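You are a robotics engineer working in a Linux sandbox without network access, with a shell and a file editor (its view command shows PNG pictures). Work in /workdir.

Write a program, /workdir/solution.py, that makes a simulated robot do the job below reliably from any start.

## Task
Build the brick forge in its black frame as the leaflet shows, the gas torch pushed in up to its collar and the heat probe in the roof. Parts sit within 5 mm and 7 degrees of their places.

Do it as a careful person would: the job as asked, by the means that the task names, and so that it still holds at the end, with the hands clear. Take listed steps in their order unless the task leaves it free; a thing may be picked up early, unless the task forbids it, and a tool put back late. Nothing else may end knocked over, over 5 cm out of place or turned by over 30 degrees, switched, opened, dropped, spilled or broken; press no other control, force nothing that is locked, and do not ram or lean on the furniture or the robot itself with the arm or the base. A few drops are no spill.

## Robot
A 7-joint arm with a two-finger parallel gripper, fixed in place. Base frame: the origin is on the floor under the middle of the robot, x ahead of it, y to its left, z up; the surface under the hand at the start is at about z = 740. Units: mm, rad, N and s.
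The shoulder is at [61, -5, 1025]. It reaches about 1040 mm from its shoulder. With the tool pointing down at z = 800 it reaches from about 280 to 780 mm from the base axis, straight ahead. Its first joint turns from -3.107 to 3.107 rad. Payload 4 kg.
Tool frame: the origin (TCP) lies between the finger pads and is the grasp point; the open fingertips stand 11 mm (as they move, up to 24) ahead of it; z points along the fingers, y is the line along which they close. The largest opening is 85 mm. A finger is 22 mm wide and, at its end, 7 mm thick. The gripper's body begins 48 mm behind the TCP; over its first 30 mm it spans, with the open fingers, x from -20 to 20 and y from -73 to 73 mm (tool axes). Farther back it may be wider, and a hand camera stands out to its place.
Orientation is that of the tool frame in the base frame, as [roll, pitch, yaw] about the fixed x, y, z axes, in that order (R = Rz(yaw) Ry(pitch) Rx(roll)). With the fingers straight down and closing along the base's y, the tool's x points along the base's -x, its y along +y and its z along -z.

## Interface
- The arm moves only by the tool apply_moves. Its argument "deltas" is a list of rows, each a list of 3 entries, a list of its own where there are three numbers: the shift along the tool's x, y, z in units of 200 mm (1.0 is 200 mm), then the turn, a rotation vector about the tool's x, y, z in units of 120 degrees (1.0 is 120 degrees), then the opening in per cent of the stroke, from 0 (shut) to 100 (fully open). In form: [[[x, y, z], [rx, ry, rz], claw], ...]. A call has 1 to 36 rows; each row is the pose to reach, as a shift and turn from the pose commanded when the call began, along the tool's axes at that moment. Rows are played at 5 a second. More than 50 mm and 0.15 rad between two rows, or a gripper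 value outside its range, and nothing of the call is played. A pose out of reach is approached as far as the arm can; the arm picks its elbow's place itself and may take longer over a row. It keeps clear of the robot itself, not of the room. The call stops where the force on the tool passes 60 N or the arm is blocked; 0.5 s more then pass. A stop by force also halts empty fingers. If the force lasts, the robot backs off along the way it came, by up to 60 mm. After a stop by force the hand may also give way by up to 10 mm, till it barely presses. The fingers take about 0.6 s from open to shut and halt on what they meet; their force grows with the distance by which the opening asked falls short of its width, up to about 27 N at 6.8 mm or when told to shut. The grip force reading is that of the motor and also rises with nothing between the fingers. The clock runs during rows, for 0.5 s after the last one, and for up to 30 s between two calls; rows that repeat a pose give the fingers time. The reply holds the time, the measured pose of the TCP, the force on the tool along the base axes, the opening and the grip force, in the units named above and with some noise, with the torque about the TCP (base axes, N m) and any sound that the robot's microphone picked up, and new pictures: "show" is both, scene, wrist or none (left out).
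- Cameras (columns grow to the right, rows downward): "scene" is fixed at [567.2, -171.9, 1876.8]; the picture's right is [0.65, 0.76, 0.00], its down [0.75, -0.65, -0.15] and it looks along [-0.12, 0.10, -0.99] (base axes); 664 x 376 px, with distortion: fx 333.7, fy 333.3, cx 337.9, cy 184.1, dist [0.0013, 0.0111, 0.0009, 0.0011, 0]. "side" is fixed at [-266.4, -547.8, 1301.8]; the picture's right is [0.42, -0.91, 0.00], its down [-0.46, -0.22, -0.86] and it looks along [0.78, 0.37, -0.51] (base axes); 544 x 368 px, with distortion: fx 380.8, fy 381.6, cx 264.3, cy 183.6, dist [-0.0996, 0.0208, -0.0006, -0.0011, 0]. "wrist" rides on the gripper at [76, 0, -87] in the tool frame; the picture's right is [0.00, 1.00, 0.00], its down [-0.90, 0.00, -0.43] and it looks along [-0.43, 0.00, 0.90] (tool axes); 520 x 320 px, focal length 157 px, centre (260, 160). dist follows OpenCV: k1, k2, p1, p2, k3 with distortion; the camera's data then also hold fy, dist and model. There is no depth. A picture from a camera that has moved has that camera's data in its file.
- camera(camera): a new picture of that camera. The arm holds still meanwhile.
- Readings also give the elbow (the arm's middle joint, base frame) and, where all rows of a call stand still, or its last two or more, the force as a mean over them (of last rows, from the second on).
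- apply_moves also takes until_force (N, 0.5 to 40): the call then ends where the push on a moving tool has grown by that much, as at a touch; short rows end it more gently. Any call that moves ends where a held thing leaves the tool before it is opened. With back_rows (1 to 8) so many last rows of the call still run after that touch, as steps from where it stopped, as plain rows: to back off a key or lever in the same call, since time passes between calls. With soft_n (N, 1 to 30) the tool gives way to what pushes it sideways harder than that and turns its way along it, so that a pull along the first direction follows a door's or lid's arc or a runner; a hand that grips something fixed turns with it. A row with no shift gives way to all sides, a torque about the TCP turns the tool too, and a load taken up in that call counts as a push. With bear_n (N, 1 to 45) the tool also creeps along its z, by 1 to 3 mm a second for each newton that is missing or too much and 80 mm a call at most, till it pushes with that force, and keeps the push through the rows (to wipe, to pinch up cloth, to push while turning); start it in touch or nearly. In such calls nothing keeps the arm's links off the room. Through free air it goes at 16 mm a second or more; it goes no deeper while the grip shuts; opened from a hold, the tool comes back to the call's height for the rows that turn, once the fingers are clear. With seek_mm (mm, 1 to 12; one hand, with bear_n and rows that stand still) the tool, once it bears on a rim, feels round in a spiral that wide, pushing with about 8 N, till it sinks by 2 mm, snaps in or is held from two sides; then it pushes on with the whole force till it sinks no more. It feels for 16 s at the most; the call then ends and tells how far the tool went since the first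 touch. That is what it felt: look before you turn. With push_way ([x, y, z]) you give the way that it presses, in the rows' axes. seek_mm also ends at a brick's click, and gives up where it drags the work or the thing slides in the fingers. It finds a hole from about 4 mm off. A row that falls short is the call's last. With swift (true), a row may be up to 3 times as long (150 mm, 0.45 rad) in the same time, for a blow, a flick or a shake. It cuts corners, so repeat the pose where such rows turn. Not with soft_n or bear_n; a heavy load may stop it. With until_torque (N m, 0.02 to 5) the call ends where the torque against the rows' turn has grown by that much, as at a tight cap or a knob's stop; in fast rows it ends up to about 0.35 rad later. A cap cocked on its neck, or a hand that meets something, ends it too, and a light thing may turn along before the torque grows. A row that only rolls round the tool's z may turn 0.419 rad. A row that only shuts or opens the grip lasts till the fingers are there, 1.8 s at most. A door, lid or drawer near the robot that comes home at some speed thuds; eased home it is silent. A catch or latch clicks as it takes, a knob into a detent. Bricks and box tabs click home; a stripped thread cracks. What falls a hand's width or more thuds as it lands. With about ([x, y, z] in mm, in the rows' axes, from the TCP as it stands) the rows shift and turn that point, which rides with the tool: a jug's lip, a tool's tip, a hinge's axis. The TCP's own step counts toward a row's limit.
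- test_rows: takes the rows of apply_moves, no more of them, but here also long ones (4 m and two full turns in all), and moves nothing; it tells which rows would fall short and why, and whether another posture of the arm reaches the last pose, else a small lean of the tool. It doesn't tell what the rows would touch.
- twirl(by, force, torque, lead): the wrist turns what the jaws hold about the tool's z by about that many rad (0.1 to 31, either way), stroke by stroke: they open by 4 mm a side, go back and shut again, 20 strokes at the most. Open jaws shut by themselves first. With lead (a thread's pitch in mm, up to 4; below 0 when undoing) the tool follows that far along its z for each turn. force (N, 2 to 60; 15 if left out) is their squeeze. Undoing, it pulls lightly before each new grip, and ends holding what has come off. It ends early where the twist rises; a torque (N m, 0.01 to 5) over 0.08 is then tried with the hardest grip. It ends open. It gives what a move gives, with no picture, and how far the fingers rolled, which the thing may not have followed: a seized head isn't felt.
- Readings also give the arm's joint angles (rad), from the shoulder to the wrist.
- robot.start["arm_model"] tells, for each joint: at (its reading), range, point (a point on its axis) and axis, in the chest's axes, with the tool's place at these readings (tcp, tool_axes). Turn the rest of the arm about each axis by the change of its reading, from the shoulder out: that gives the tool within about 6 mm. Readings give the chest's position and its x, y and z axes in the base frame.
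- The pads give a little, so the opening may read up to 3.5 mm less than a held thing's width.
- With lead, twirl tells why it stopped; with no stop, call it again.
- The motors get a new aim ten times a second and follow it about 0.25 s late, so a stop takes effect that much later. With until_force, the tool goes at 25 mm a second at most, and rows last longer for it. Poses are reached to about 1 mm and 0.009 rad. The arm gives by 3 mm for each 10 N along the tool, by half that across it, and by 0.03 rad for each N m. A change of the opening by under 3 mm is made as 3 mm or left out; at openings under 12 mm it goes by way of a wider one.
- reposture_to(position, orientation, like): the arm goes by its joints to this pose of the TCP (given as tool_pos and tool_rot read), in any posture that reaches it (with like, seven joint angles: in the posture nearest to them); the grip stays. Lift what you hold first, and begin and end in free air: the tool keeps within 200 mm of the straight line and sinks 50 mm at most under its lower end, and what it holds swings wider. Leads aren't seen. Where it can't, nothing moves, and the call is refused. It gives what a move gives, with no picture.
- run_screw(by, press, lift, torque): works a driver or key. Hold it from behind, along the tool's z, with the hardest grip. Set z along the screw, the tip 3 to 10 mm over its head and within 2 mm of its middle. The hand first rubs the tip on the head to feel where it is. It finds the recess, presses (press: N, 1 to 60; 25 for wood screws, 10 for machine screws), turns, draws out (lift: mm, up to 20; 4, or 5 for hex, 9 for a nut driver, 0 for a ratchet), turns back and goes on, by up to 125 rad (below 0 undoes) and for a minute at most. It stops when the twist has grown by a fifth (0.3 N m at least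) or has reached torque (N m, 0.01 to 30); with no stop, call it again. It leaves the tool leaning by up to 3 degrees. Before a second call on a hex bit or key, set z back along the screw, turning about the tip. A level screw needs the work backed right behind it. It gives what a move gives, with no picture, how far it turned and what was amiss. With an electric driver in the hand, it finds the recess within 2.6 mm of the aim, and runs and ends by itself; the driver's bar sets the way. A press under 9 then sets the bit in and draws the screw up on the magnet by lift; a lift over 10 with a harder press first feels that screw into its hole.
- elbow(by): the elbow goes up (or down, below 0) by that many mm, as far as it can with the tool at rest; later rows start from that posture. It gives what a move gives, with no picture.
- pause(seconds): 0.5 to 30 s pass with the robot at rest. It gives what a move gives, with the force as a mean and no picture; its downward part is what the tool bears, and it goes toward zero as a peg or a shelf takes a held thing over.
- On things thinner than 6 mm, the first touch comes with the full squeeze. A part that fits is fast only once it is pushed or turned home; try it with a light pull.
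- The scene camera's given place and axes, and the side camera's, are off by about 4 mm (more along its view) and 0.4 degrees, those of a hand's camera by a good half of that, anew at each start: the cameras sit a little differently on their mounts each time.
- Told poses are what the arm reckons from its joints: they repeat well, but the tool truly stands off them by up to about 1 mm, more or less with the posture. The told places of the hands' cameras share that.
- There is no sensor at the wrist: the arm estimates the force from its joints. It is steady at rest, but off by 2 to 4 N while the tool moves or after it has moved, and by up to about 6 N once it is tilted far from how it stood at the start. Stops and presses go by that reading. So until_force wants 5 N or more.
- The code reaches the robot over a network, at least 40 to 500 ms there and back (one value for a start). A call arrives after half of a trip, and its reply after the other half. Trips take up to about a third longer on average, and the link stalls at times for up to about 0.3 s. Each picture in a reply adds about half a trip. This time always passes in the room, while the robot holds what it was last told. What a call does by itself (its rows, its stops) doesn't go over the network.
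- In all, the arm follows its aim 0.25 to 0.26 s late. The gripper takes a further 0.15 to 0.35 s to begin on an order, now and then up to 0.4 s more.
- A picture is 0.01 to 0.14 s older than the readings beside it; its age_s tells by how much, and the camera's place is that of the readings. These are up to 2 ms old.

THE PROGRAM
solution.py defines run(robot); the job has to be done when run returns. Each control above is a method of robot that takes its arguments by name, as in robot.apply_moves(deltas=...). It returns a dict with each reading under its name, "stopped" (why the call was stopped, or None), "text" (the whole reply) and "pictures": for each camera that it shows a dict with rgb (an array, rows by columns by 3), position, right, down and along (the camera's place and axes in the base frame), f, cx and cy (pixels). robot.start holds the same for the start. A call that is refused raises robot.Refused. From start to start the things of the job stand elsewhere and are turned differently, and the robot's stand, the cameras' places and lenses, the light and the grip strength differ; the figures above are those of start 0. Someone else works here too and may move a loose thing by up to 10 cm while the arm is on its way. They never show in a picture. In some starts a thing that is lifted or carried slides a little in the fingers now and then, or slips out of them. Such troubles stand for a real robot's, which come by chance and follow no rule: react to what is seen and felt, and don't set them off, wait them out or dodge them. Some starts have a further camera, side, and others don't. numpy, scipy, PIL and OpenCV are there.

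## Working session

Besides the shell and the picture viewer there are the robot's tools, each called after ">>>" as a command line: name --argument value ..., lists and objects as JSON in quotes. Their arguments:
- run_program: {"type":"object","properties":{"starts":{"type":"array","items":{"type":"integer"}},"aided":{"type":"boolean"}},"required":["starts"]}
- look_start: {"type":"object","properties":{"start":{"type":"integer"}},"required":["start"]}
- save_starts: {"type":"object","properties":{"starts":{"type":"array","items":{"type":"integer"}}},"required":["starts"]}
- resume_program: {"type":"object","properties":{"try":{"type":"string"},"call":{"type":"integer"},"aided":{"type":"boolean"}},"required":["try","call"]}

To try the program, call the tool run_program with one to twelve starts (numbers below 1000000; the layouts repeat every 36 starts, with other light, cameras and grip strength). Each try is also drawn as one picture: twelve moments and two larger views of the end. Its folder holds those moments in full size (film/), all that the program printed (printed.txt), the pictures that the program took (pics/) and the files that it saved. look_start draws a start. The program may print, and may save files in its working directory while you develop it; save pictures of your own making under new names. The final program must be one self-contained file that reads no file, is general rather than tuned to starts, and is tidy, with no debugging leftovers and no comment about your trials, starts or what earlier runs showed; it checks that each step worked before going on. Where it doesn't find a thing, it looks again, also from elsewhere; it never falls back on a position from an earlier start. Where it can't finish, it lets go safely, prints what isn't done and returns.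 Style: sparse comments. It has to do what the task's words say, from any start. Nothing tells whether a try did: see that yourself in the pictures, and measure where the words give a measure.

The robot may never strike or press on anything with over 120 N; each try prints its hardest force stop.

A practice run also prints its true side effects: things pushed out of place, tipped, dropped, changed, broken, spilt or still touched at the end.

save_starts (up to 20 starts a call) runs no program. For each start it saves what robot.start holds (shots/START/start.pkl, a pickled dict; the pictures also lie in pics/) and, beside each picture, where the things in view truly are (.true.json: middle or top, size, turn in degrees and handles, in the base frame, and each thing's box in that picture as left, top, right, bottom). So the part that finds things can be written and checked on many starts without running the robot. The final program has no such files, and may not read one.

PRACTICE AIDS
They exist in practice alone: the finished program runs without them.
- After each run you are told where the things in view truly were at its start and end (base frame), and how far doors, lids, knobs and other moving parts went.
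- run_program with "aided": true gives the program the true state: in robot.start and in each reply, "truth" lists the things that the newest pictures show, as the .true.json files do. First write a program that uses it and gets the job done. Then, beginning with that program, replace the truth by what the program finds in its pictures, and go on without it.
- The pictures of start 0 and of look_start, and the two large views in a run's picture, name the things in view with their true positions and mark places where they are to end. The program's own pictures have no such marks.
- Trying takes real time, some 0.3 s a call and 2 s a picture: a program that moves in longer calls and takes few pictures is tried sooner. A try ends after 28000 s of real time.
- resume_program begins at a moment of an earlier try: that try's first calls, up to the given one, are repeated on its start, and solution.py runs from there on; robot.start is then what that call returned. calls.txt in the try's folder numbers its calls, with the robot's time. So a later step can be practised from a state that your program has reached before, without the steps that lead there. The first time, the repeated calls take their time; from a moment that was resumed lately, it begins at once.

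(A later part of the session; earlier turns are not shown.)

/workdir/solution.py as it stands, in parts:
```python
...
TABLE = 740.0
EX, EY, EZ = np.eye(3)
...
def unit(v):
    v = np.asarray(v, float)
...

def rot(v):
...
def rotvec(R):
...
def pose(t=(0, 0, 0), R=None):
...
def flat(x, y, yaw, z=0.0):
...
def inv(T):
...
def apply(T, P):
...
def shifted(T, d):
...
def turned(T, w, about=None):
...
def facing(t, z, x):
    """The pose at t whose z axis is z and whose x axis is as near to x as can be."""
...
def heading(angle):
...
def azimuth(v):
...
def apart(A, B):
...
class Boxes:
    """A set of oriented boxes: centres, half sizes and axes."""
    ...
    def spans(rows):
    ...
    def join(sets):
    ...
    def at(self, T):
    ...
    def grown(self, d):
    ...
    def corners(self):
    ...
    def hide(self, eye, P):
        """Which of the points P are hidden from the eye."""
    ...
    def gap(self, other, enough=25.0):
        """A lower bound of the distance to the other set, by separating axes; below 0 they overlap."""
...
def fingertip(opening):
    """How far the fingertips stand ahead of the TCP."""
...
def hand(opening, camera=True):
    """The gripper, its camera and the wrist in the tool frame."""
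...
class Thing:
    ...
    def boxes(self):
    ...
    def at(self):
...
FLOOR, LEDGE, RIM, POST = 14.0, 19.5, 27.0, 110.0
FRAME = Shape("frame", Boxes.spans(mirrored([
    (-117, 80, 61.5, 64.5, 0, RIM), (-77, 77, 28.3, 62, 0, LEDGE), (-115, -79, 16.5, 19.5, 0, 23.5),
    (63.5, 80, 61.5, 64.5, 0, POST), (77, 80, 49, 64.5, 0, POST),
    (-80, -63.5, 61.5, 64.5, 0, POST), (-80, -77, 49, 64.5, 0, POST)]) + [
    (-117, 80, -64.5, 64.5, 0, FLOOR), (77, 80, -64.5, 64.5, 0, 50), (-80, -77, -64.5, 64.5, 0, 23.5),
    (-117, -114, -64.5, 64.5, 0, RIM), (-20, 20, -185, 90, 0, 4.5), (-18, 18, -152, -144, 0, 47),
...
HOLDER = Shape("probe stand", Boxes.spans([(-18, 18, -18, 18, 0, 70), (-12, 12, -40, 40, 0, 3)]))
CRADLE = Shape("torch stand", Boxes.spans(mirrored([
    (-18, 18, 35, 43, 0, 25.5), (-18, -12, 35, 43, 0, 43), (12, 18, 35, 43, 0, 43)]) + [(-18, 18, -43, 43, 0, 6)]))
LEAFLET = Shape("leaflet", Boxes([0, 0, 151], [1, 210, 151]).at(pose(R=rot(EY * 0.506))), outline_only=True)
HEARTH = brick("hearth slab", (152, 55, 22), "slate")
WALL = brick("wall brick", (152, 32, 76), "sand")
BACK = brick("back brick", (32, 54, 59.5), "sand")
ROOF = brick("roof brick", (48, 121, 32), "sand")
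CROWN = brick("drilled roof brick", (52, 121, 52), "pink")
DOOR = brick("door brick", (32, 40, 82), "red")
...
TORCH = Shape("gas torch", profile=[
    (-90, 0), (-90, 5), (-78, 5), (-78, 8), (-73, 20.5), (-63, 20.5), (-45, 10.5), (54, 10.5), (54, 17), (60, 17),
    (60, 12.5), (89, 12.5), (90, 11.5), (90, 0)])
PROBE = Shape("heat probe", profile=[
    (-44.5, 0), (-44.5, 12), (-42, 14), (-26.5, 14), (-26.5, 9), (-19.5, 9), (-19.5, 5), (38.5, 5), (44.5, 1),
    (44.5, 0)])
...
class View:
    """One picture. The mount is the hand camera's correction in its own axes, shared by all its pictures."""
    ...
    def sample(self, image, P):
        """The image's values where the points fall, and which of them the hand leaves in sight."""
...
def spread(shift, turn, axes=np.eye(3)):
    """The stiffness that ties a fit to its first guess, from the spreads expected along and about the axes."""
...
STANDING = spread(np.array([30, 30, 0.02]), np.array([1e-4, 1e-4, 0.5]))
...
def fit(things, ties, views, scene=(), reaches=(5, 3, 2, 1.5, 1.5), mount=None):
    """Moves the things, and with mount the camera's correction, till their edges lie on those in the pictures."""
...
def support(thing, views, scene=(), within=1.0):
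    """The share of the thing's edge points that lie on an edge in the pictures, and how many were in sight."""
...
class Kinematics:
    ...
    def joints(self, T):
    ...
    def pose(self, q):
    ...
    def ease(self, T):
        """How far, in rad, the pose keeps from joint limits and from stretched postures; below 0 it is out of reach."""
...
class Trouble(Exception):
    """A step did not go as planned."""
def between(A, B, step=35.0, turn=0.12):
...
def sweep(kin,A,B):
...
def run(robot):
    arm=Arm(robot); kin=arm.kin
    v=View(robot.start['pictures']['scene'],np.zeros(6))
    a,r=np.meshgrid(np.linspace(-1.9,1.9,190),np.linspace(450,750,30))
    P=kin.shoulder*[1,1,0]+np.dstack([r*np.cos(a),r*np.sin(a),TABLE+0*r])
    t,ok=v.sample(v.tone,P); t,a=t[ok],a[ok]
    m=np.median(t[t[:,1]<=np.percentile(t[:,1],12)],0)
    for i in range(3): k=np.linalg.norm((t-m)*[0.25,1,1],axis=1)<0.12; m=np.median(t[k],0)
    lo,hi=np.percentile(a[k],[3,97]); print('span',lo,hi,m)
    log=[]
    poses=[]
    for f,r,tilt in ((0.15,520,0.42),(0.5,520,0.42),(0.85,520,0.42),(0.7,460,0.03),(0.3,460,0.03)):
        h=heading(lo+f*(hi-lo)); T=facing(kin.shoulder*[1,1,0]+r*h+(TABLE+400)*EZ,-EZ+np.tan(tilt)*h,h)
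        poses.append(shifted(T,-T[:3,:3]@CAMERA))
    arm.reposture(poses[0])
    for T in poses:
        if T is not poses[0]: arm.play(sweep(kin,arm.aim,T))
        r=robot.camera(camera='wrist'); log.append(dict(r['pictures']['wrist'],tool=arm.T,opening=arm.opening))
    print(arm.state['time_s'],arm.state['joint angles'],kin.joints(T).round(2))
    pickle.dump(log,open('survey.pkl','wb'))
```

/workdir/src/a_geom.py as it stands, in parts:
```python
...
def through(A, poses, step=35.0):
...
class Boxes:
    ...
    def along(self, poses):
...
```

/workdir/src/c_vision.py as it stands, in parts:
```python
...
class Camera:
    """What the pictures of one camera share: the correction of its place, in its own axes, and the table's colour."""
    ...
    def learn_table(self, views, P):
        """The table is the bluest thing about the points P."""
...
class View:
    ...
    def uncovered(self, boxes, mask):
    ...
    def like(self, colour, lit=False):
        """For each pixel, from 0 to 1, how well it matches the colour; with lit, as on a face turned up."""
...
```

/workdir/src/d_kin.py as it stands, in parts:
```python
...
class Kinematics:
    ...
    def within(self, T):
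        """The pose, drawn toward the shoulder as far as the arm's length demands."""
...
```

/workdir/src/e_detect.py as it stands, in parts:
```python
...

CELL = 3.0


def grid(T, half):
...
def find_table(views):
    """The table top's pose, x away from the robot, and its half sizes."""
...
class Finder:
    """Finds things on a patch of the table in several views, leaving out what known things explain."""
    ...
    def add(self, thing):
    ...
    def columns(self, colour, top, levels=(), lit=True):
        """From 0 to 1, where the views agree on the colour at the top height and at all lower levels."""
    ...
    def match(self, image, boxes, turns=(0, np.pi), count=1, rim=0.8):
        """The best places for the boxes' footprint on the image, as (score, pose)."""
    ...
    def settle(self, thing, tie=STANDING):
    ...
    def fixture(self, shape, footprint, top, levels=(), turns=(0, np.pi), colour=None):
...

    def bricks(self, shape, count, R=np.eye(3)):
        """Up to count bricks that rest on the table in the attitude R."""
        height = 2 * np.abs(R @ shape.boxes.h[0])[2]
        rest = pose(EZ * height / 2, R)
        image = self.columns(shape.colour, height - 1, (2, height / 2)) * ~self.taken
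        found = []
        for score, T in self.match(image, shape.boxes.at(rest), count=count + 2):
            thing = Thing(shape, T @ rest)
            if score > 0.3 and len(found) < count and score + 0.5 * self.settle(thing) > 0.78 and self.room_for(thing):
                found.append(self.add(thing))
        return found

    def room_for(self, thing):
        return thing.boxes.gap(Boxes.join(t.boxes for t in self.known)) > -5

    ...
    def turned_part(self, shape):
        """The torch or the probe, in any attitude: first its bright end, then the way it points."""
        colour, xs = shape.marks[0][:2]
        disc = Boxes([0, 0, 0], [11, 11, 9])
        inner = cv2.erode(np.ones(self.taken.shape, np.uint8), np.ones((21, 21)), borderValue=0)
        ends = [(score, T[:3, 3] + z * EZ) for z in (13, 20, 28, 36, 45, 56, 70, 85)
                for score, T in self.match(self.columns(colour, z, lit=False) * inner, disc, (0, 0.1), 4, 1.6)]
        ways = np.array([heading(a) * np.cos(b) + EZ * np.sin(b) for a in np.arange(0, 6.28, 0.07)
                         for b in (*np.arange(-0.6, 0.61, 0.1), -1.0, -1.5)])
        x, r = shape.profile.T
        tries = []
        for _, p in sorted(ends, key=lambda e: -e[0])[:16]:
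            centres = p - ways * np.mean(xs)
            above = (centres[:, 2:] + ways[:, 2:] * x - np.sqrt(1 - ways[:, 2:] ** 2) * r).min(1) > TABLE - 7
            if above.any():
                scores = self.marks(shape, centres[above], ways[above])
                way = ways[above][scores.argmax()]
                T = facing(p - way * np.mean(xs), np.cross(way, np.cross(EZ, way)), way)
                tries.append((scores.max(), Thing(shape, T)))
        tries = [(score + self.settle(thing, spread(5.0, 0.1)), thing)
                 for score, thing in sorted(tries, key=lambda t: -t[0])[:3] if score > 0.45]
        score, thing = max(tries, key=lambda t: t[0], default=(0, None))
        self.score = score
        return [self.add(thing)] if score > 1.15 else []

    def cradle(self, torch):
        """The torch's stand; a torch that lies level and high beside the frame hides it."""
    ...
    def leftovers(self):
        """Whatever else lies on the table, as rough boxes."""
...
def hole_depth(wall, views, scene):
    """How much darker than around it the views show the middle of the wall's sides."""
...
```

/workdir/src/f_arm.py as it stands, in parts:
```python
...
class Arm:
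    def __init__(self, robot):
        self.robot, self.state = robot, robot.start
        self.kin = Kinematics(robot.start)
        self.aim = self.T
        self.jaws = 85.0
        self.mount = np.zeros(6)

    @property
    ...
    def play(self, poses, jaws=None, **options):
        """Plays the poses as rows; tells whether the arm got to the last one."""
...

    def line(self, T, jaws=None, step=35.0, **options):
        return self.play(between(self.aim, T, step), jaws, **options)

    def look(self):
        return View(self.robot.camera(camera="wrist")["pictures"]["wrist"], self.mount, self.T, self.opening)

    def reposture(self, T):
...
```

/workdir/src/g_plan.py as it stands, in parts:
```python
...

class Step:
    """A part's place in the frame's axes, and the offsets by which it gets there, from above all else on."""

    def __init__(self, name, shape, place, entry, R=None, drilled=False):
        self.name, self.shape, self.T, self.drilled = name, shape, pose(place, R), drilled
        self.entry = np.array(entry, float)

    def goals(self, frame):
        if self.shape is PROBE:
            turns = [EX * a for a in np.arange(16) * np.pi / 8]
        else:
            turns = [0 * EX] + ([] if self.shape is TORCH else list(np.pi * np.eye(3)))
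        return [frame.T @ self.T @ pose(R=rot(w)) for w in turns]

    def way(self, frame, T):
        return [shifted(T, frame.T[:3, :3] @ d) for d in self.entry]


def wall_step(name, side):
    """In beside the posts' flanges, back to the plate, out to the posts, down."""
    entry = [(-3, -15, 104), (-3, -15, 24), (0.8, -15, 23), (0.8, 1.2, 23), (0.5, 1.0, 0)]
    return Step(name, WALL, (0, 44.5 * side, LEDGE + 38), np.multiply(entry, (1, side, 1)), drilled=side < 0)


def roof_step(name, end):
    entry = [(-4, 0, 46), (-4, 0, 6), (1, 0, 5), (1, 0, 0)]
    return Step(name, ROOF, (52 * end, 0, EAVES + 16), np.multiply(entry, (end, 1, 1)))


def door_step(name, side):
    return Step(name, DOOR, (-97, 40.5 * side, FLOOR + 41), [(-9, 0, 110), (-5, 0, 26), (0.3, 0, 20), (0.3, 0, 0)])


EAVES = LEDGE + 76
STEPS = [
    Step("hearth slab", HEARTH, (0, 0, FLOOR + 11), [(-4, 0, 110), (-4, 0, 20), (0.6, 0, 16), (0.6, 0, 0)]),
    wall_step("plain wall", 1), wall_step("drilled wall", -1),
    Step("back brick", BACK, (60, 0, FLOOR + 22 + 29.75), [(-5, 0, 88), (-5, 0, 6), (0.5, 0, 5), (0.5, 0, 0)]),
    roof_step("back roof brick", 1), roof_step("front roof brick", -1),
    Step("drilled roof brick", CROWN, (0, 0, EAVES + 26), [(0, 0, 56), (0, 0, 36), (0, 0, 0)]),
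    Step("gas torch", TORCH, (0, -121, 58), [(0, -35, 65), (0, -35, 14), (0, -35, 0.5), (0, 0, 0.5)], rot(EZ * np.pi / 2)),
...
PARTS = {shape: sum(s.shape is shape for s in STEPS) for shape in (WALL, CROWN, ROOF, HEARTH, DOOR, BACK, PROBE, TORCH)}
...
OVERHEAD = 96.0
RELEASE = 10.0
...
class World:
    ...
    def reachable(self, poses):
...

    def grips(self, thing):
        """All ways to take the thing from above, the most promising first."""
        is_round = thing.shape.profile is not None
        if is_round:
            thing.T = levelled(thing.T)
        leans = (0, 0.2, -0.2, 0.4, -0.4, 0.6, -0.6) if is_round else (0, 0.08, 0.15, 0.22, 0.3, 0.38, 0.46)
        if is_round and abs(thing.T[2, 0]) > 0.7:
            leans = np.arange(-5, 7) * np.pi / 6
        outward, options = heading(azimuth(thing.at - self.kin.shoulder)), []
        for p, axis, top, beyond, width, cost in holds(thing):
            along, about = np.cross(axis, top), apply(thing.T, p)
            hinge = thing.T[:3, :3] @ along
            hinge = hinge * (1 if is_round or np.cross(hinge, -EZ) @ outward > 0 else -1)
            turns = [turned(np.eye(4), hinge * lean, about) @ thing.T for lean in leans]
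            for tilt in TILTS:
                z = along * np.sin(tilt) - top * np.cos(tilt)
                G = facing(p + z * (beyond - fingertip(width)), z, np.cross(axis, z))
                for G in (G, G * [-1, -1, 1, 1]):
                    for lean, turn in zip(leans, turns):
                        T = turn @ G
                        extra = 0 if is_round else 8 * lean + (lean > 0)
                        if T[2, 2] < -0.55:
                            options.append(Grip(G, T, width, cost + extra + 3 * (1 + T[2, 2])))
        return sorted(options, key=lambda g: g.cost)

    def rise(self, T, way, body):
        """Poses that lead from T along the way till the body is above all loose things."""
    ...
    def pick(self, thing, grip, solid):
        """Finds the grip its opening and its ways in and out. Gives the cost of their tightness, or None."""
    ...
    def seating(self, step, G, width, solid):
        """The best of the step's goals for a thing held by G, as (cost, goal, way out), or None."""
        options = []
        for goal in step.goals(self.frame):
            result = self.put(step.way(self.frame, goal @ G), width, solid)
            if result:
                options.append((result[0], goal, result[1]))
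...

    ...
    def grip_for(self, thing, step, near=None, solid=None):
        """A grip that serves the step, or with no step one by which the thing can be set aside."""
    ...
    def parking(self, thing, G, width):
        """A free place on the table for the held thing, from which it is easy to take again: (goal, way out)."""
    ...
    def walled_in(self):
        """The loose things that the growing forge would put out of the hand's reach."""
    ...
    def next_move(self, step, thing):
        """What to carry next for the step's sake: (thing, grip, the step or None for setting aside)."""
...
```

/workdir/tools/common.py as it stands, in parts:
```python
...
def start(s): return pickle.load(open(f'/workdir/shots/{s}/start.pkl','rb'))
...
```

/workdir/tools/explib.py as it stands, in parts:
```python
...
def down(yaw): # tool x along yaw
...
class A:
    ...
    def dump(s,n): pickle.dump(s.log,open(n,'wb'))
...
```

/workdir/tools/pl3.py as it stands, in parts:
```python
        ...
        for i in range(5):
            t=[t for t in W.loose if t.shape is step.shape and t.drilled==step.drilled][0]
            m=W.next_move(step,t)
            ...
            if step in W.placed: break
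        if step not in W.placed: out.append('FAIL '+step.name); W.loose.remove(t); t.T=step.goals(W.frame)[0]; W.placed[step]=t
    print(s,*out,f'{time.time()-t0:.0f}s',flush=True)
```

```bash
cd /workdir; python3 - <<'E'
s=open('/workdir/src/g_plan.py').read()
a=s.index('class Step:'); b=s.index('PARTS = ')
s=s[:a]+'''class Step:
    """A part's place in the frame's axes, and the offsets by which it gets there.

    The first offset is above all else, the second is the last one in free air. A part that goes into the part of
    another step, its base, follows that one's shift."""

    def __init__(self, name, shape, place, entry, R=None, base=None):
        self.name, self.shape, self.T, self.base = name, shape, pose(place, R), base
        self.entry = np.array(entry, float)

    def goals(self, world):
        if self.shape is PROBE:
            turns = [EX * a for a in np.arange(16) * np.pi / 8]
        else:
            turns = [0 * EX] + ([] if self.shape is TORCH else list(np.pi * np.eye(3)))
        T = world.frame.T @ self.T
        if self.base in world.placed:
            T = shifted(T, (world.placed[self.base].at - apply(world.frame.T, self.base.T[:3, 3])) * [1, 1, 0])
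        return [T @ pose(R=rot(w)) for w in turns]

    def way(self, world, T):
        return [shifted(T, world.frame.T[:3, :3] @ d) for d in self.entry]

    def error(self, world, thing):
        """How far the thing's corners, or the ends of its axis, lie from their places, in the frame's axes."""
        goal = min(self.goals(world), key=lambda T: apart(T, thing.T)[1])
        P = self.shape.boxes.corners()[0] if self.shape.profile is None else np.outer(self.shape.profile[[0, -1], 0], EX)
        return (apply(thing.T, P) - apply(goal, P)) @ world.frame.T[:3, :3]


def wall_step(name, side):
    """In beside the posts' flanges, back to the plate, out to the posts, down."""
    entry = [(-4, -16, 104), (-4, -16, 36), (-3, -15, 23), (0.8, -15, 23), (0.8, 1.2, 23), (0.5, 1, 0)]
    return Step(name, WALL, (0, 44.5 * side, LEDGE + 38), np.multiply(entry, (1, side, 1)))


def roof_step(name, end):
    entry = [(-4, 0, 50), (-4, 0, 26), (-4, 0, 6), (1, 0, 5), (1, 0, 0)]
    return Step(name, ROOF, (52 * end, 0, EAVES + 16), np.multiply(entry, (end, 1, 1)))


def door_step(name, side):
    entry = [(-12, 0, 110), (-7, 0, 30), (0.3, 0, 20), (0.3, 0, 0)]
    return Step(name, DOOR, (-97, 40.5 * side, FLOOR + 41), entry)


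EAVES = LEDGE + 76
PLAIN, DRILLED = wall_step("plain wall", 1), wall_step("drilled wall", -1)
MIDDLE = Step("drilled roof brick", CROWN, (0, 0, EAVES + 26), [(0, 0, 64), (0, 0, 42), (0, 0, 0)])
STEPS = [
    Step("hearth slab", HEARTH, (0, 0, FLOOR + 11), [(-4, 0, 110), (-4, 0, 48), (-4, 0, 22), (0.6, 0, 17), (0.6, 0, 0)]),
    PLAIN, DRILLED,
    Step("back brick", BACK, (60, 0, FLOOR + 51.75), [(-6, 0, 92), (-6, 0, 68), (-5, 0, 6), (0.5, 0, 5), (0.5, 0, 0)]),
    roof_step("back roof brick", 1), roof_step("front roof brick", -1), MIDDLE,
    Step("gas torch", TORCH, (0, -120.5, 58), [(0, -42, 65), (0, -38, 24), (0, -35, 0.5), (0, 0, 0.5)],
         rot(EZ * np.pi / 2), DRILLED),
    Step("heat probe", PROBE, (0, 0, EAVES + 32.5), [(0, 0, 96), (0, 0, 76), (0, 0, 0)], rot(EY * np.pi / 2), MIDDLE),
    door_step("left door", 1), door_step("right door", -1)]
'''+s[b:]
s=s.replace("step.goals(self.frame)","step.goals(self)").replace("step.way(self.frame,","step.way(self,")
s=s.replace('''    def grips(self, thing):''','''    def route(self, A, B, body, solid):
        """Rows from A to B that keep the body clear of everything; None where there are none."""
        x, y = self.half + 20
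        solid = Boxes.join([solid, Boxes.spans([(-x, x, -y, y, 0, OVERHEAD - 12)]).at(self.table)])
        need = min(14, body.along([A, B]).gap(solid) - 1.5)
        for level, far in ((0, 900), (135, 900), (180, 900), (135, 600), (190, 560), (240, 520), (300, 480)):
            a, b = (self.raised(T, body, level, far) for T in (A, B))
            rows = [*between(A, a), *self.kin.sweep(a, b), *between(b, B)] if level else self.kin.sweep(A, B)
            rows = [T for T, before in zip(rows, [A] + rows) if max(apart(T, before)) > 1e-6] or [B]
            if body.along(through(A, rows, 25)).gap(solid) > need and all(self.kin.ease(T) > -0.06 for T in (a, b)):
                return rows
        return None

    def raised(self, T, body, level, far):
        out = (T[:3, 3] - self.kin.shoulder) * [1, 1, 0]
        up = max(0, TABLE + level - body.at(T).corners()[..., 2].min())
        return self.kin.within(shifted(T, up * EZ - unit(out) * max(0, np.linalg.norm(out) - far)))

    def grips(self, thing):''')
open('/workdir/src/g_plan.py','w').write(s)
for f in ('pl1','pl2','pl3'):
    t=open(f'/workdir/tools/{f}.py').read().replace('goals(W.frame)','goals(W)').replace('step.drilled','(step is DRILLED)'); open(f'/workdir/tools/{f}.py','w').write(t)

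s=open('/workdir/src/f_arm.py').read()
s=s.replace("        self.mount = np.zeros(6)\n",'''        self.camera = Camera()
        self.sight = View(robot.start["pictures"]["wrist"], self.camera, self.T)
        self.lens = inv(self.T) @ self.sight.told
''').replace("self.mount, self.T, self.opening)","self.camera, self.T, self.opening)")
s=s.replace('''    def line(self, T, jaws=None, step=35.0, **options):
        return self.play(between(self.aim, T, step), jaws, **options)
''','''    def follow(self, poses, jaws=None, **options):
        return self.play(through(self.aim, poses), jaws, **options)

    def grip(self, jaws):
        self.play([self.aim], jaws)

    def aimed(self, eye, z, x):
        """The tool's pose with the axes z and x that puts the camera at eye."""
        T = facing(eye, z, x)
        return shifted(T, -T[:3, :3] @ self.lens[:3, 3])
''')
open('/workdir/src/f_arm.py','w').write(s)

s=open('/workdir/src/e_detect.py').read()
a=s.index('    def bricks('); b=s.index('    def room_for')
s=s[:a]+'''    def candidates(self, shape, rest, count):
        height = 2 * rest[2, 3]
        image = self.columns(shape.colour, height - 1, (2, height / 2)) * ~self.taken
        found = [(score, Thing(shape, T @ rest)) for score, T in self.match(image, shape.boxes.at(rest), count=count)]
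        return [(score + 0.5 * self.settle(thing), thing) for score, thing in found if score > 0.3]

    def bricks(self, shape, count, attitudes=1):
        """Up to count bricks that rest on the table, upright or, with more attitudes, on any face."""
        options, found = [], []
        for rest in shape.rests[:attitudes]:
            if sum(score > 1.0 for score, _ in options) < count:
                options += self.candidates(shape, rest, count + 1)
        for score, thing in sorted(options, key=lambda o: -o[0]):
            if score > 0.78 and len(found) < count and self.room_for(thing):
                found.append(self.add(thing))
        return found

'''+s[b:]
s=s.replace("        self.score = score\n","")
s+='''

def agreement(thing, view, scene):
    """The share of the thing's inside in sight that has its colours."""
    if thing.shape.profile is None:
        marks = [(thing.shape.colour, CUBE * (thing.shape.boxes.h[0] - 4))]
    else:
        marks = [(colour, np.outer(xs, EX)) for colour, xs, side, _ in thing.shape.marks if not side]
    others = Boxes.join(t.boxes for t in scene if t is not thing)
    good = total = 0
    for colour, P in marks:
        P = apply(thing.T, P)
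        value, ok = view.sample(np.maximum(view.like(colour), 0.6 - view.like("table")), P)
        ok &= ~others.hide(view.T[:3, 3], P)
        good, total = good + value[ok].sum(), total + ok.sum()
    return good / (total + 0.5)


def strange_spots(view, about, world):
    """Where the view shows, near the point, something on the table that no known thing explains."""
    P = grid(flat(*about[:2], 0), (135, 135))
    mask = view.uncovered(Boxes.join(t.boxes for t in world.things).grown(6), view.open)
    value, ok = view.sample(view.like("table"), P, mask)
    ok &= (np.abs(apply(inv(world.table), P)[..., :2]) < world.half - 20).all(2)
    odd = cv2.morphologyEx(np.uint8(ok & (value < 0.1)), cv2.MORPH_OPEN, np.ones((4, 4)))
    count, labels, stats, _ = cv2.connectedComponentsWithStats(odd)
    return [P[labels == k].mean(0) for k in range(1, count) if stats[k, cv2.CC_STAT_AREA] > 50]
'''
s=s.replace("CELL = 3.0\n","CELL = 3.0\nCUBE = np.array(list(itertools.product((-1, 0, 1), repeat=3)))\n")
open('/workdir/src/e_detect.py','w').write(s)
E
cat > src/h_job.py <<'E'


# ---------------------------------------------------------------- the job

# Camera places over the table: share of its span as seen from the shoulder, distance, and the tool's outward lean.
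ROUND = ((0.15, 520, 0.42), (0.5, 520, 0.42), (0.85, 520, 0.42), (0.7, 460, 0.03), (0.3, 460, 0.03))
OTHER_ROUND = ((0.05, 450, 0.2), (0.3, 620, 0.35), (0.5, 400, 0.05), (0.7, 620, 0.35), (0.95, 450, 0.2))
SEATED = np.array([3.5, 3.5, 2.2])


class Job:
    def __init__(self, robot):
        self.arm = Arm(robot)
        self.kin = self.arm.kin
        self.world = self.span = self.held = self.G = self.width = None
        self.views, self.stands, self.harmless = [], [], []

    # -------- looking

    def table_span(self):
        """The bearings from the shoulder between which the scene camera shows the table."""
        view = View(self.arm.robot.start["pictures"]["scene"], Camera())
        a, r = np.meshgrid(np.linspace(-1.9, 1.9, 190), np.linspace(450, 750, 30))
        P = np.dstack([r * np.cos(a), r * np.sin(a), 0 * r]) + [*self.kin.shoulder[:2], TABLE]
        view.camera.learn_table([view], P)
        tone, ok = view.sample(view.tone, P)
        return np.percentile(a[ok & (np.linalg.norm((tone - view.camera.table) * [0.25, 1, 1], axis=2) < 0.12)], [3, 97])

    def look_round(self, places):
        poses = []
        for share, far, lean in places:
            out = heading(np.interp(share, (0, 1), self.span))
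            poses.append(self.arm.aimed(far * out + [*self.kin.shoulder[:2], TABLE + 400], np.tan(lean) * out - EZ, out))
        if self.world is None:
            self.arm.reposture(poses[0])
        views = []
        for T in poses if apart(self.arm.aim, poses[0])[0] < apart(self.arm.aim, poses[-1])[0] else poses[::-1]:
            if self.world is None:
                self.arm.play(self.kin.sweep(self.arm.aim, T), 85)
            else:
                self.travel(T, 85)
            views.append(self.arm.look())
        return views

    def first_survey(self):
        self.span = self.table_span()
        views = self.look_round(ROUND)
        self.arm.camera.learn_table(views, grid(flat(*heading(self.span.mean())[:2] * 550, 0), (300, 300))[::3, ::3])
        for again in (True, False):
            table, half = find_table(views)
            finder = Finder(views, table, half, [])
            leaflet = finder.fixture(LEAFLET, Boxes([7, 0, 0], [7, 210, 5]), 3, turns=(-0.5, 0.5), colour="steel")
            frame = finder.fixture(FRAME, FRAME.boxes, 8, turns=(0, 2 * np.pi))
            if frame or not again:
                break
            views += self.look_round(OTHER_ROUND)
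        if not frame:
            raise Trouble("the frame is not in sight")
        large = [frame] + [t for shape in (WALL, CROWN, ROOF, HEARTH) for t in finder.bricks(shape, PARTS[shape])]
        fit(large, [STANDING] * len(large), views, finder.known, (3, 2, 2, 1.5), calibrate=True)
        self.world = World(self.kin, table, half)
        self.world.frame, self.world.loose = frame, large[1:]
        self.world.fixed = self.stands = [leaflet] if leaflet else []
        self.views = views
        self.take_stock(views)
        self.measure_frame()

    def measure_frame(self):
        """Close views with the hand turned three ways tell the frame's place and the camera's own."""
        world, close = self.world, []
        middle = apply(world.frame.T, (-20, -30, 0))
        for turn in (-1.8, 0, 1.8):
            x = heading(azimuth(middle - self.kin.shoulder) + turn)
            T = self.arm.aimed(middle + 45 * x + 255 * EZ, -EZ, x)
            if world.reachable([T]):
                self.travel(T)
                close.append(self.arm.look())
        still = [t for t in world.loose if t.shape.profile is None]
        fit([world.frame] + still, [STANDING] * (1 + len(still)), self.views + close, world.things,
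            (3, 2, 1.5, 1.5, 1.2), calibrate=True)
        self.views = self.views + close

    def take_stock(self, views):
        """Finds all loose parts in the views; tells whether none is missing."""
        world = self.world
        finder = Finder(views, world.table, world.half, world.forge + self.stands)
        wanted = {shape: n - sum(t.shape is shape for t in world.placed.values()) for shape, n in PARTS.items()}
        loose = []
        for shape, n in wanted.items():
            if n and shape.profile is None:
                loose += finder.bricks(shape, n, 3)
        if not any(t.shape is HOLDER for t in self.stands):
            self.stands += filter(None, [finder.fixture(HOLDER, HOLDER.boxes.pick([0]), 69, (10, 35))])
        for shape in (PROBE, TORCH):
            if wanted[shape]:
                loose += finder.turned_part(shape)
        if not any(t.shape is CRADLE for t in self.stands):
            self.stands += filter(None, [finder.cradle(next((t for t in loose if t.shape is TORCH), None))])
        world.loose, world.fixed, self.views = loose, self.stands + finder.leftovers(), views
        return len(loose) == sum(wanted.values())

    def survey(self):
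        views = self.look_round(ROUND)
        if not self.take_stock(views):
            self.take_stock(views + self.look_round(OTHER_ROUND))

    def look_from(self, eye, target):
        """A view of the target from about the eye's place, if the arm can get there."""
        out = heading(azimuth(eye - self.kin.shoulder))
        for lean, turn in itertools.product((0, 0.3, 0.55), (0, 0.8, -0.8, 1.6, -1.6, 2.4, -2.4)):
            T = self.arm.aimed(eye, np.tan(lean) * out - EZ, rot(EZ * turn) @ out)
            x, y, z = apply(inv(T @ self.arm.lens), target)
            if abs(x) < 1.1 * z and -0.65 * z < y < 0 and self.world.reachable([T]):
                if hand(85).at(T).gap(self.world.solid()) > 15 and self.world.route(self.arm.aim, T, hand(85), self.world.solid()):
                    self.travel(T, 85)
                    return self.arm.look()
        return None

    def wall_for(self, step, walls):
        """Tells the walls apart by the hole, looking at their sides if need be."""
        sides = [(wall, side) for wall in sorted(walls, key=lambda t: np.linalg.norm(t.at[:2])) for side in (1, -1)]
        while len(walls) > 1:
            (depth, _), wall = max(((hole_depth(t, self.views, self.world.things), t) for t in walls),
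                                   key=lambda o: o[0][1])
            if _ > 0.25:
                return wall if (depth > 0.17) == (step is DRILLED) else next(t for t in walls if t is not wall)
            if not sides:
                raise Trouble("the walls cannot be told apart")
            wall, side = sides.pop(0)
            self.views += filter(None, [self.look_from(wall.at + 150 * side * wall.T[:3, 1] + 190 * EZ, wall.at)])
        return walls[0]

    def part_for(self, step):
        parts = [t for t in self.world.loose if t.shape is step.shape]
        if not parts or (step is PLAIN and len(parts) < 2):
            raise Trouble(f"the {step.name} is not in sight")
        if step.shape is WALL:
            return self.wall_for(step, parts)
        return min(parts, key=lambda t: t.boxes.gap(self.world.frame.boxes, 400))

    def confirm(self, thing, view):
        """Refines a loose thing's place from a close view, and checks that nothing about it has been moved."""
        world, before = self.world, thing.T
        level = thing.shape.profile is None and abs(thing.at[2] - TABLE - np.abs(thing.T[2, :3]) @ thing.shape.boxes.h[0]) < 0.5
        tie = STANDING if level else spread(np.array([6, 6, 2.0]), np.array([0.04, 0.04, 0.1]))
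        fit([thing], [tie], [view], world.things, (8, 5, 3, 2, 1.5))
        if apart(before, thing.T)[0] > 15 or support(thing, [view], world.things) < 0.55 \
                or agreement(thing, view, world.things) < 0.6:
            thing.T = before
            raise Trouble(f"the {thing.name} is not where it was")
        spots = [p for p in strange_spots(view, thing.at, world)
                 if all(np.linalg.norm(p - q) > 30 for q in self.harmless)]
        self.harmless += spots
        if spots:
            raise Trouble(f"something new lies near the {thing.name}")

    def see_held(self, view):
        """Finds how the held thing sits in the fingers, which leave it free to slide and to swivel between them."""
        thing, things = self.held, self.world.things
        guess, best = view.tool @ inv(self.G), (0, None)
        tie = spread(np.array([8, 0.4, 8]), np.array([0.01, 0.25, 0.01]), view.tool[:3, :3])
        pad = apply(view.tool, EZ * (fingertip(self.width) - 10))
        for swivel, (dx, dz) in itertools.product((0, 0.15, -0.15, 0.35, -0.35), ((0, 0), (0, 9), (9, 0), (-9, 0))):
            thing.T = shifted(turned(guess, view.tool[:3, 1] * swivel, pad), view.tool[:3, :3] @ (dx, 0, dz))
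            fit([thing], [tie], [view], things, (12, 8, 5, 3, 2, 1.5))
            best = max(best, (support(thing, [view], things, 1.3), thing.T), key=lambda o: o[0])
            if best[0] > 0.75:
                break
        if best[0] < 0.45:
            thing.T = guess
            raise Trouble(f"the {thing.name} cannot be made out in the fingers")
        thing.T = best[1]
        self.G = inv(thing.T) @ view.tool

    def see_forge(self, view):
        """The arm's own errors change with its posture, so the forge is placed anew in the present view."""
        tie = spread(np.array([0.25, 0.25, 0.1]), np.array([1e-4, 1e-4, 0.002]))
        fit([self.world.forge], [tie], [view], self.world.things, (2.5, 1.5, 1.2))

    # -------- moving

    def travel(self, T, jaws=None):
        body = hand(round(self.width if self.held else max(self.arm.opening, jaws or 0)))
        if self.held:
            body = Boxes.join([body, self.held.shape.boxes.at(inv(self.G))])
        rows = self.world.route(self.arm.aim, T, body, self.world.solid(self.held))
        if rows is None:
            raise Trouble("no free way for the arm")
        arrived = self.arm.play(rows, jaws)
        self.check_hold()
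        if not arrived:
            raise Trouble("the arm was stopped on its way")

    def check_hold(self):
        if self.held and self.arm.opening < self.width - 6:
            name, self.held = self.held.name, None
            raise Trouble(f"the {name} has slipped out of the fingers")

    def take(self, thing, grip, step):
        """Picks the thing up; tells whether the grip still served once the thing had been seen from close by."""
        arm = self.arm
        for _ in range(3):
            self.travel(grip.approach[-1], 85)
            self.confirm(thing, arm.look())
            grip = self.world.grip_for(thing, step, near=grip.T)
            if grip is None:
                return False
            far, angle = apart(arm.aim, grip.approach[-1])
            if far < 30 and angle < 0.15:
                break
        self.travel(grip.approach[-1], grip.opening)
        if not arm.follow(grip.approach[-2::-1] + [grip.T], until_force=8) and apart(arm.T, grip.T)[0] > 3:
            arm.follow([grip.approach[-1]])
            raise Trouble(f"the fingers met something on their way to the {thing.name}")
        arm.grip(0)
        if not -4.5 < arm.opening - grip.width < 3:
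            arm.grip(grip.opening)
            arm.follow(grip.approach)
            raise Trouble(f"the fingers did not close on the {thing.name}")
        self.held, self.G, self.width = thing, grip.G, grip.width
        arm.follow(grip.lift)
        self.check_hold()
        self.see_held(arm.look())
        return True

    def let_go(self, out):
        self.held = None
        self.arm.grip(self.width + RELEASE)
        self.arm.follow(out)

    def set_aside(self):
        thing, arm = self.held, self.arm
        place = self.world.parking(thing, self.G, self.width)
        if place is None:
            raise Trouble(f"no room to set the {thing.name} down")
        self.travel(shifted(place[0] @ self.G, EZ * (OVERHEAD + 4)))
        self.see_held(arm.look())
        T = place[0] @ self.G
        arm.follow([shifted(T, 30 * EZ)])
        arm.follow([shifted(T, -1.5 * EZ)], until_force=6)
        self.check_hold()
        thing.T = place[0]
        self.let_go([shifted(P, T[:3, 3] - place[1][0][:3, 3]) for P in place[1][1:]])

    def seat(self, step):
        """Brings the held part to its place and lets go; tells whether the way it is held allowed that."""
        world, arm, thing = self.world, self.arm, self.held
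        inward = world.frame.T[:3, 1] if step.shape is TORCH else -EZ
        for attempt, nudge in enumerate(((0, 0), (0, 1), (0, -1), (-1, 0), (1, 0), (0, 2), (0, -2))):
            plan = world.seating(step, self.G, self.width, world.solid(thing))
            if plan is None:
                return False
            way = step.way(world, plan[1] @ self.G)
            if attempt == 0:
                self.travel(way[0])
            arm.follow(way[1:2], until_force=9)
            self.check_hold()
            view = arm.look()
            self.see_held(view)
            self.see_forge(view)
            plan = world.seating(step, self.G, self.width, world.solid(thing))
            if plan is None:
                arm.follow(way[:1])
                return False
            across = np.cross(world.frame.T[:3, 0], inward)
            aside = nudge[0] * world.frame.T[:3, 0] + nudge[1] * across
            way = step.way(world, shifted(plan[1] @ self.G, aside))
            arm.follow(way[1:-1] + [way[-1], shifted(way[-1], 1.2 * inward)], until_force=9)
            self.check_hold()
            self.see_held(arm.look())
            if (np.abs(step.error(world, thing)) < SEATED).all():
                self.let_go(plan[2])
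                return True
            done = min(range(1, len(way)), key=lambda k: apart(way[k], arm.T)[0] + apart(way[k - 1], arm.T)[0]
                       - apart(way[k], way[k - 1])[0])
            arm.follow(way[max(done - 1, 1):0:-1], until_force=15)
        arm.follow(way[:1])
        return False

    def accept(self, step, thing):
        """Counts the part as placed if a new view shows it so."""
        world, view = self.world, self.arm.look()
        fit([thing], [spread(np.array([2, 2, 0.5]), np.array([0.01, 0.01, 0.03]))], [view], world.things, (4, 3, 2, 1.5))
        if support(thing, [view], world.things) < 0.45:
            raise Trouble(f"the {step.name} is not seen in its place")
        if (np.abs(step.error(world, thing)) < SEATED + 0.5).all():
            world.loose.remove(thing)
            world.placed[step] = thing

    def carry_out(self, move):
        thing, grip, step = move
        if self.take(thing, grip, step):
            if step and self.seat(step):
                self.accept(step, thing)
            else:
                self.set_aside()

    def recover(self):
        if self.held:
            self.set_aside()
        self.arm.follow(self.world.rise(self.arm.aim, EZ, hand(round(self.arm.opening))))
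        self.survey()

    def advance(self, step):
        trapped = self.world.walled_in() if not self.world.placed else []
        move = self.world.aside(trapped[0]) if trapped else None
        move = move or self.world.next_move(step, self.part_for(step))
        if move is None:
            raise Trouble(f"the {step.name} cannot be reached")
        self.carry_out(move)

    def build(self):
        self.first_survey()
        for step in STEPS:
            troubled = False
            for _ in range(12):
                try:
                    if troubled:
                        self.recover()
                    troubled = False
                    self.advance(step)
                except Trouble as trouble:
                    print(f"{step.name}: {trouble}")
                    troubled = True
                if step in self.world.placed:
                    break
            else:
                raise Trouble(f"the {step.name} could not be placed")

    def withdraw(self):
        body = hand(85)
        self.travel(self.world.raised(self.arm.aim, body, 280, 480))


def run(robot):
    job = Job(robot)
    try:
        job.build()
    except Trouble as trouble:
        print(f"stopped: {trouble}")
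    job.withdraw()
    undone = [step.name for step in STEPS if job.world is None or step not in job.world.placed]
    print("not done: " + ", ".join(undone) if undone else "the forge is built")
E
cat > tools/dev.py <<'E'


# ---- dev logging
import pickle, time, traceback
_LOG=[]; _LINES=[]; _t0=time.time(); _job=[None]; _truth=[None]
def _say(*a):
    _LINES.append(' '.join(str(x) for x in a))
    open('dev.txt','w').write('\n'.join(_LINES)+'\n')
def _r(v,n=1): return str(np.round(np.asarray(v,float),n).tolist()).replace(' ','')
def _wrap(cls,name,after=None,before=None):
    f=getattr(cls,name)
    def g(self,*a,**k):
        c=before(self,*a,**k) if before else None
        r=f(self,*a,**k)
        if after: after(self,r,c,*a,**k)
        return r
    setattr(cls,name,g)
def _look(self):
    r=self.robot.camera(camera='wrist'); p=r['pictures']['wrist']; _truth[0]=r.get('truth')
    v=View(p,self.camera,self.T,self.opening); v.index=len(_LOG)
    _LOG.append(dict(p,tool=self.T,opening=self.opening,truth=r.get('truth'),notes=[]))
    return v
Arm.look=_look
def _note(view,tag):
    j=_job[0]; w=j.world
    _LOG[view.index]['notes'].append(dict(tag=tag,mount=j.arm.camera.mount.copy(),table=j.arm.camera.table.copy(),things=[(t.name,t.T.copy(),t.shape.boxes.h[0]) for t in w.things],held=j.held and w.things.index(j.held),G=j.G,width=j.width,board=(w.table,w.half)))
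def _vs(thing):
    tr=_truth[0]
    if isinstance(tr,dict): tr=tr.get('things')
    if not tr: return ''
    c=[t for t in tr if thing.name in t['name']]
    if not c: return ''
    t=min(c,key=lambda t:np.linalg.norm(thing.at-t['centre']))
    return 'vs truth '+_r(thing.at-t['centre'])+f" tilt {t.get('tilt')}"
def _play(self,r,c,poses,jaws=None,**o):
    s=self.state; D=inv(poses[-1])@self.T
    q=self.kin.joints(self.T); dq=0 if q is None else np.abs(q-s['joint angles']).max()
    _say(f"   t{s['time_s']:.0f} play {len(poses)} jaws {self.jaws:.0f}/{s['opening']:.1f} {o or ''} off {_r(self.T[:3,3]-poses[-1][:3,3])} {_r(1000*rotvec(D[:3,:3]),0)} F {_r(s['ft_force'],0)} dq {dq:.2f}",s['stopped'] or '',[l for l in s['text'].split('\n') if 'sound' in l.lower() or 'heard' in l.lower()] or '')
_wrap(Arm,'play',_play)
def _held(self,r,c,view):
    D=inv(c)@self.G; _note(view,'held'); t=self.held
    _say(f'  #{view.index} held {t.name} shift {_r(D[:3,3])} turn {_r(1000*rotvec(D[:3,:3]),0)} support {support(t,[view],self.world.things,1.3):.2f}',_vs(t),'in frame',_r(apply(inv(self.world.frame.T),t.at)))
_wrap(Job,'see_held',_held,lambda self,view:(_note(view,'pre-held'),self.G.copy())[1])
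_wrap(Job,'see_forge',lambda self,r,c,view:(_note(view,'forge'),_say(f'  #{view.index} forge {_r((inv(c)@self.world.frame.T)[:3,3],2)} {1000*rotvec((inv(c)@self.world.frame.T)[:3,:3])[2]:.1f}')),lambda self,view:self.world.frame.T.copy())
_wrap(Job,'confirm',lambda self,r,c,t,view:(_note(view,'confirm'),_say(f'  #{view.index} confirm {t.name} {_r(t.at)} moved {_r(t.at-c[:3,3])} support {support(t,[view],self.world.things):.2f} colour {agreement(t,view,self.world.things):.2f}',_vs(t))),lambda self,t,view:(_note(view,'pre-confirm'),t.T.copy())[1])
def _stock(self,r,c,views):
    for v in views: _note(v,'stock')
    _say('STOCK',r,*[f'{t.name[:6]}{_r(t.at,0)}' for t in self.world.loose],[t.name for t in self.world.fixed])
_wrap(Job,'take_stock',_stock)
_wrap(Job,'measure_frame',lambda self,r,c:([_note(v,'frame') for v in self.views[-3:]],_say('FRAME',_r(self.world.frame.at),_r(np.degrees(azimuth(self.world.frame.T[:3,0])),2),'moved',_r(self.world.frame.at-c),'mount',_r(self.arm.camera.mount*[1,1,1,1000,1000,1000]))),lambda self:self.world.frame.at.copy())
_wrap(Job,'carry_out',None,lambda self,m:_say(f"MOVE {m[0].name} -> {m[2].name if m[2] else 'aside'} cost {m[1].cost:.1f} width {m[1].width} open {m[1].opening} G {_r(m[1].G[:3,3],0)} z {_r(m[1].T[:3,2],2)} real {time.time()-_t0:.0f}"))
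def _err(self,r,c,world,thing):
    if _job[0].held is None: _note(type('V',(),dict(index=len(_LOG)-1)),'accept')
    _say(f'  #{len(_LOG)-1} ERROR {self.name} mean {_r(r.mean(0))} max {_r(np.abs(r).max(0))}',_vs(thing))
_wrap(Step,'error',_err)
_init=Trouble.__init__
def _tr(self,*a): _say('TROUBLE',*a); Exception.__init__(self,*a)
Trouble.__init__=_tr
_wrap(Job,'__init__',lambda self,r,c,robot:_job.__setitem__(0,self))
_run=run
def run(robot):
    try: _run(robot)
    except Exception: _say(traceback.format_exc()); raise
    finally:
        _say(f'END real {time.time()-_t0:.0f}')
        pickle.dump(_LOG,open('log.pkl','wb'))
        w=_job[0].world
        if w is not None: pickle.dump(w.frame.T,open('frame.pkl','wb'))
E
cat > build.sh <<'E'
#!/bin/sh
cd /workdir
if [ "$1" = final ]; then cat src/[a-y]_*.py > solution.py; else cat src/[a-y]_*.py tools/dev.py > solution.py; fi
python3 -c "import solution"
E
chmod +x build.sh; ./build.sh
```

```text
(no output)
```

>>> run_program --starts '[4]' --aided true

```text
start 4: the program ran to its end; ended at 562 s after 253 calls; force stops 0; side effects: none; picture: runs/010_start4/film.png
truly, at the start (base frame, mm): hearth slab middle [681.0, 117.0, 751.0], turned -4.0 degrees; plain wall brick middle [447.0, 470.0, 778.0], turned 65.0 degrees; drilled wall brick middle [521.0, 257.0, 778.0], turned -122.0 degrees; back brick middle [333.0, 132.0, 770.0], turned -55.0 degrees; roof brick middle [358.0, 266.0, 756.0], turned -21.0 degrees; door brick middle [349.0, -168.0, 781.0], turned -48.0 degrees; roof brick middle [384.0, -355.0, 756.0], turned 75.0 degrees; door brick middle [354.0, 26.0, 781.0], turned 148.0 degrees; drilled roof brick middle [676.0, -177.0, 766.0], turned -108.0 degrees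; gas torch middle [477.0, -92.0, 761.0], turned 37.0 degrees; heat probe middle [487.0, 167.0, 750.0], turned -96.0 degrees
truly, at the end (base frame, mm): hearth slab middle [524.0, 60.0, 765.0], turned -90.0 degrees; plain wall brick middle [447.0, 470.0, 778.0], turned 65.0 degrees; drilled wall brick middle [522.0, 255.0, 778.0], turned -121.0 degrees; back brick middle [333.0, 132.0, 770.0], turned -55.0 degrees; roof brick middle [358.0, 266.0, 756.0], turned -21.0 degrees; door brick middle [349.0, -168.0, 781.0], turned -48.0 degrees; roof brick middle [384.0, -355.0, 756.0], turned 75.0 degrees; door brick middle [354.0, 26.0, 781.0], turned 148.0 degrees; drilled roof brick middle [676.0, -177.0, 766.0], turned -108.0 degrees; gas torch middle [477.0, -92.0, 761.0], turned 37.0 degrees; heat probe middle [487.0, 167.0, 750.0], turned -96.0 degrees
hearth slab: the hearth slab has slipped out of the fingers
hearth slab: the hearth slab is not in sight
hearth slab: the hearth slab is not in sight
hearth slab: the hearth slab is not in sight
hearth slab: the hearth slab is not in sight
hearth slab: the hearth slab is not in sight
hearth slab: the hearth slab is not in sight
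hearth slab: the hearth slab is not in sight
hearth slab: the hearth slab is not in sight
hearth slab: the hearth slab is not in sight
hearth slab: the hearth slab is not in sight
stopped: the hearth slab could not be placed
not done: hearth slab, plain wall, drilled wall, back brick, back roof brick, front roof brick, drilled roof brick, gas torch, heat probe, left door, right door
```

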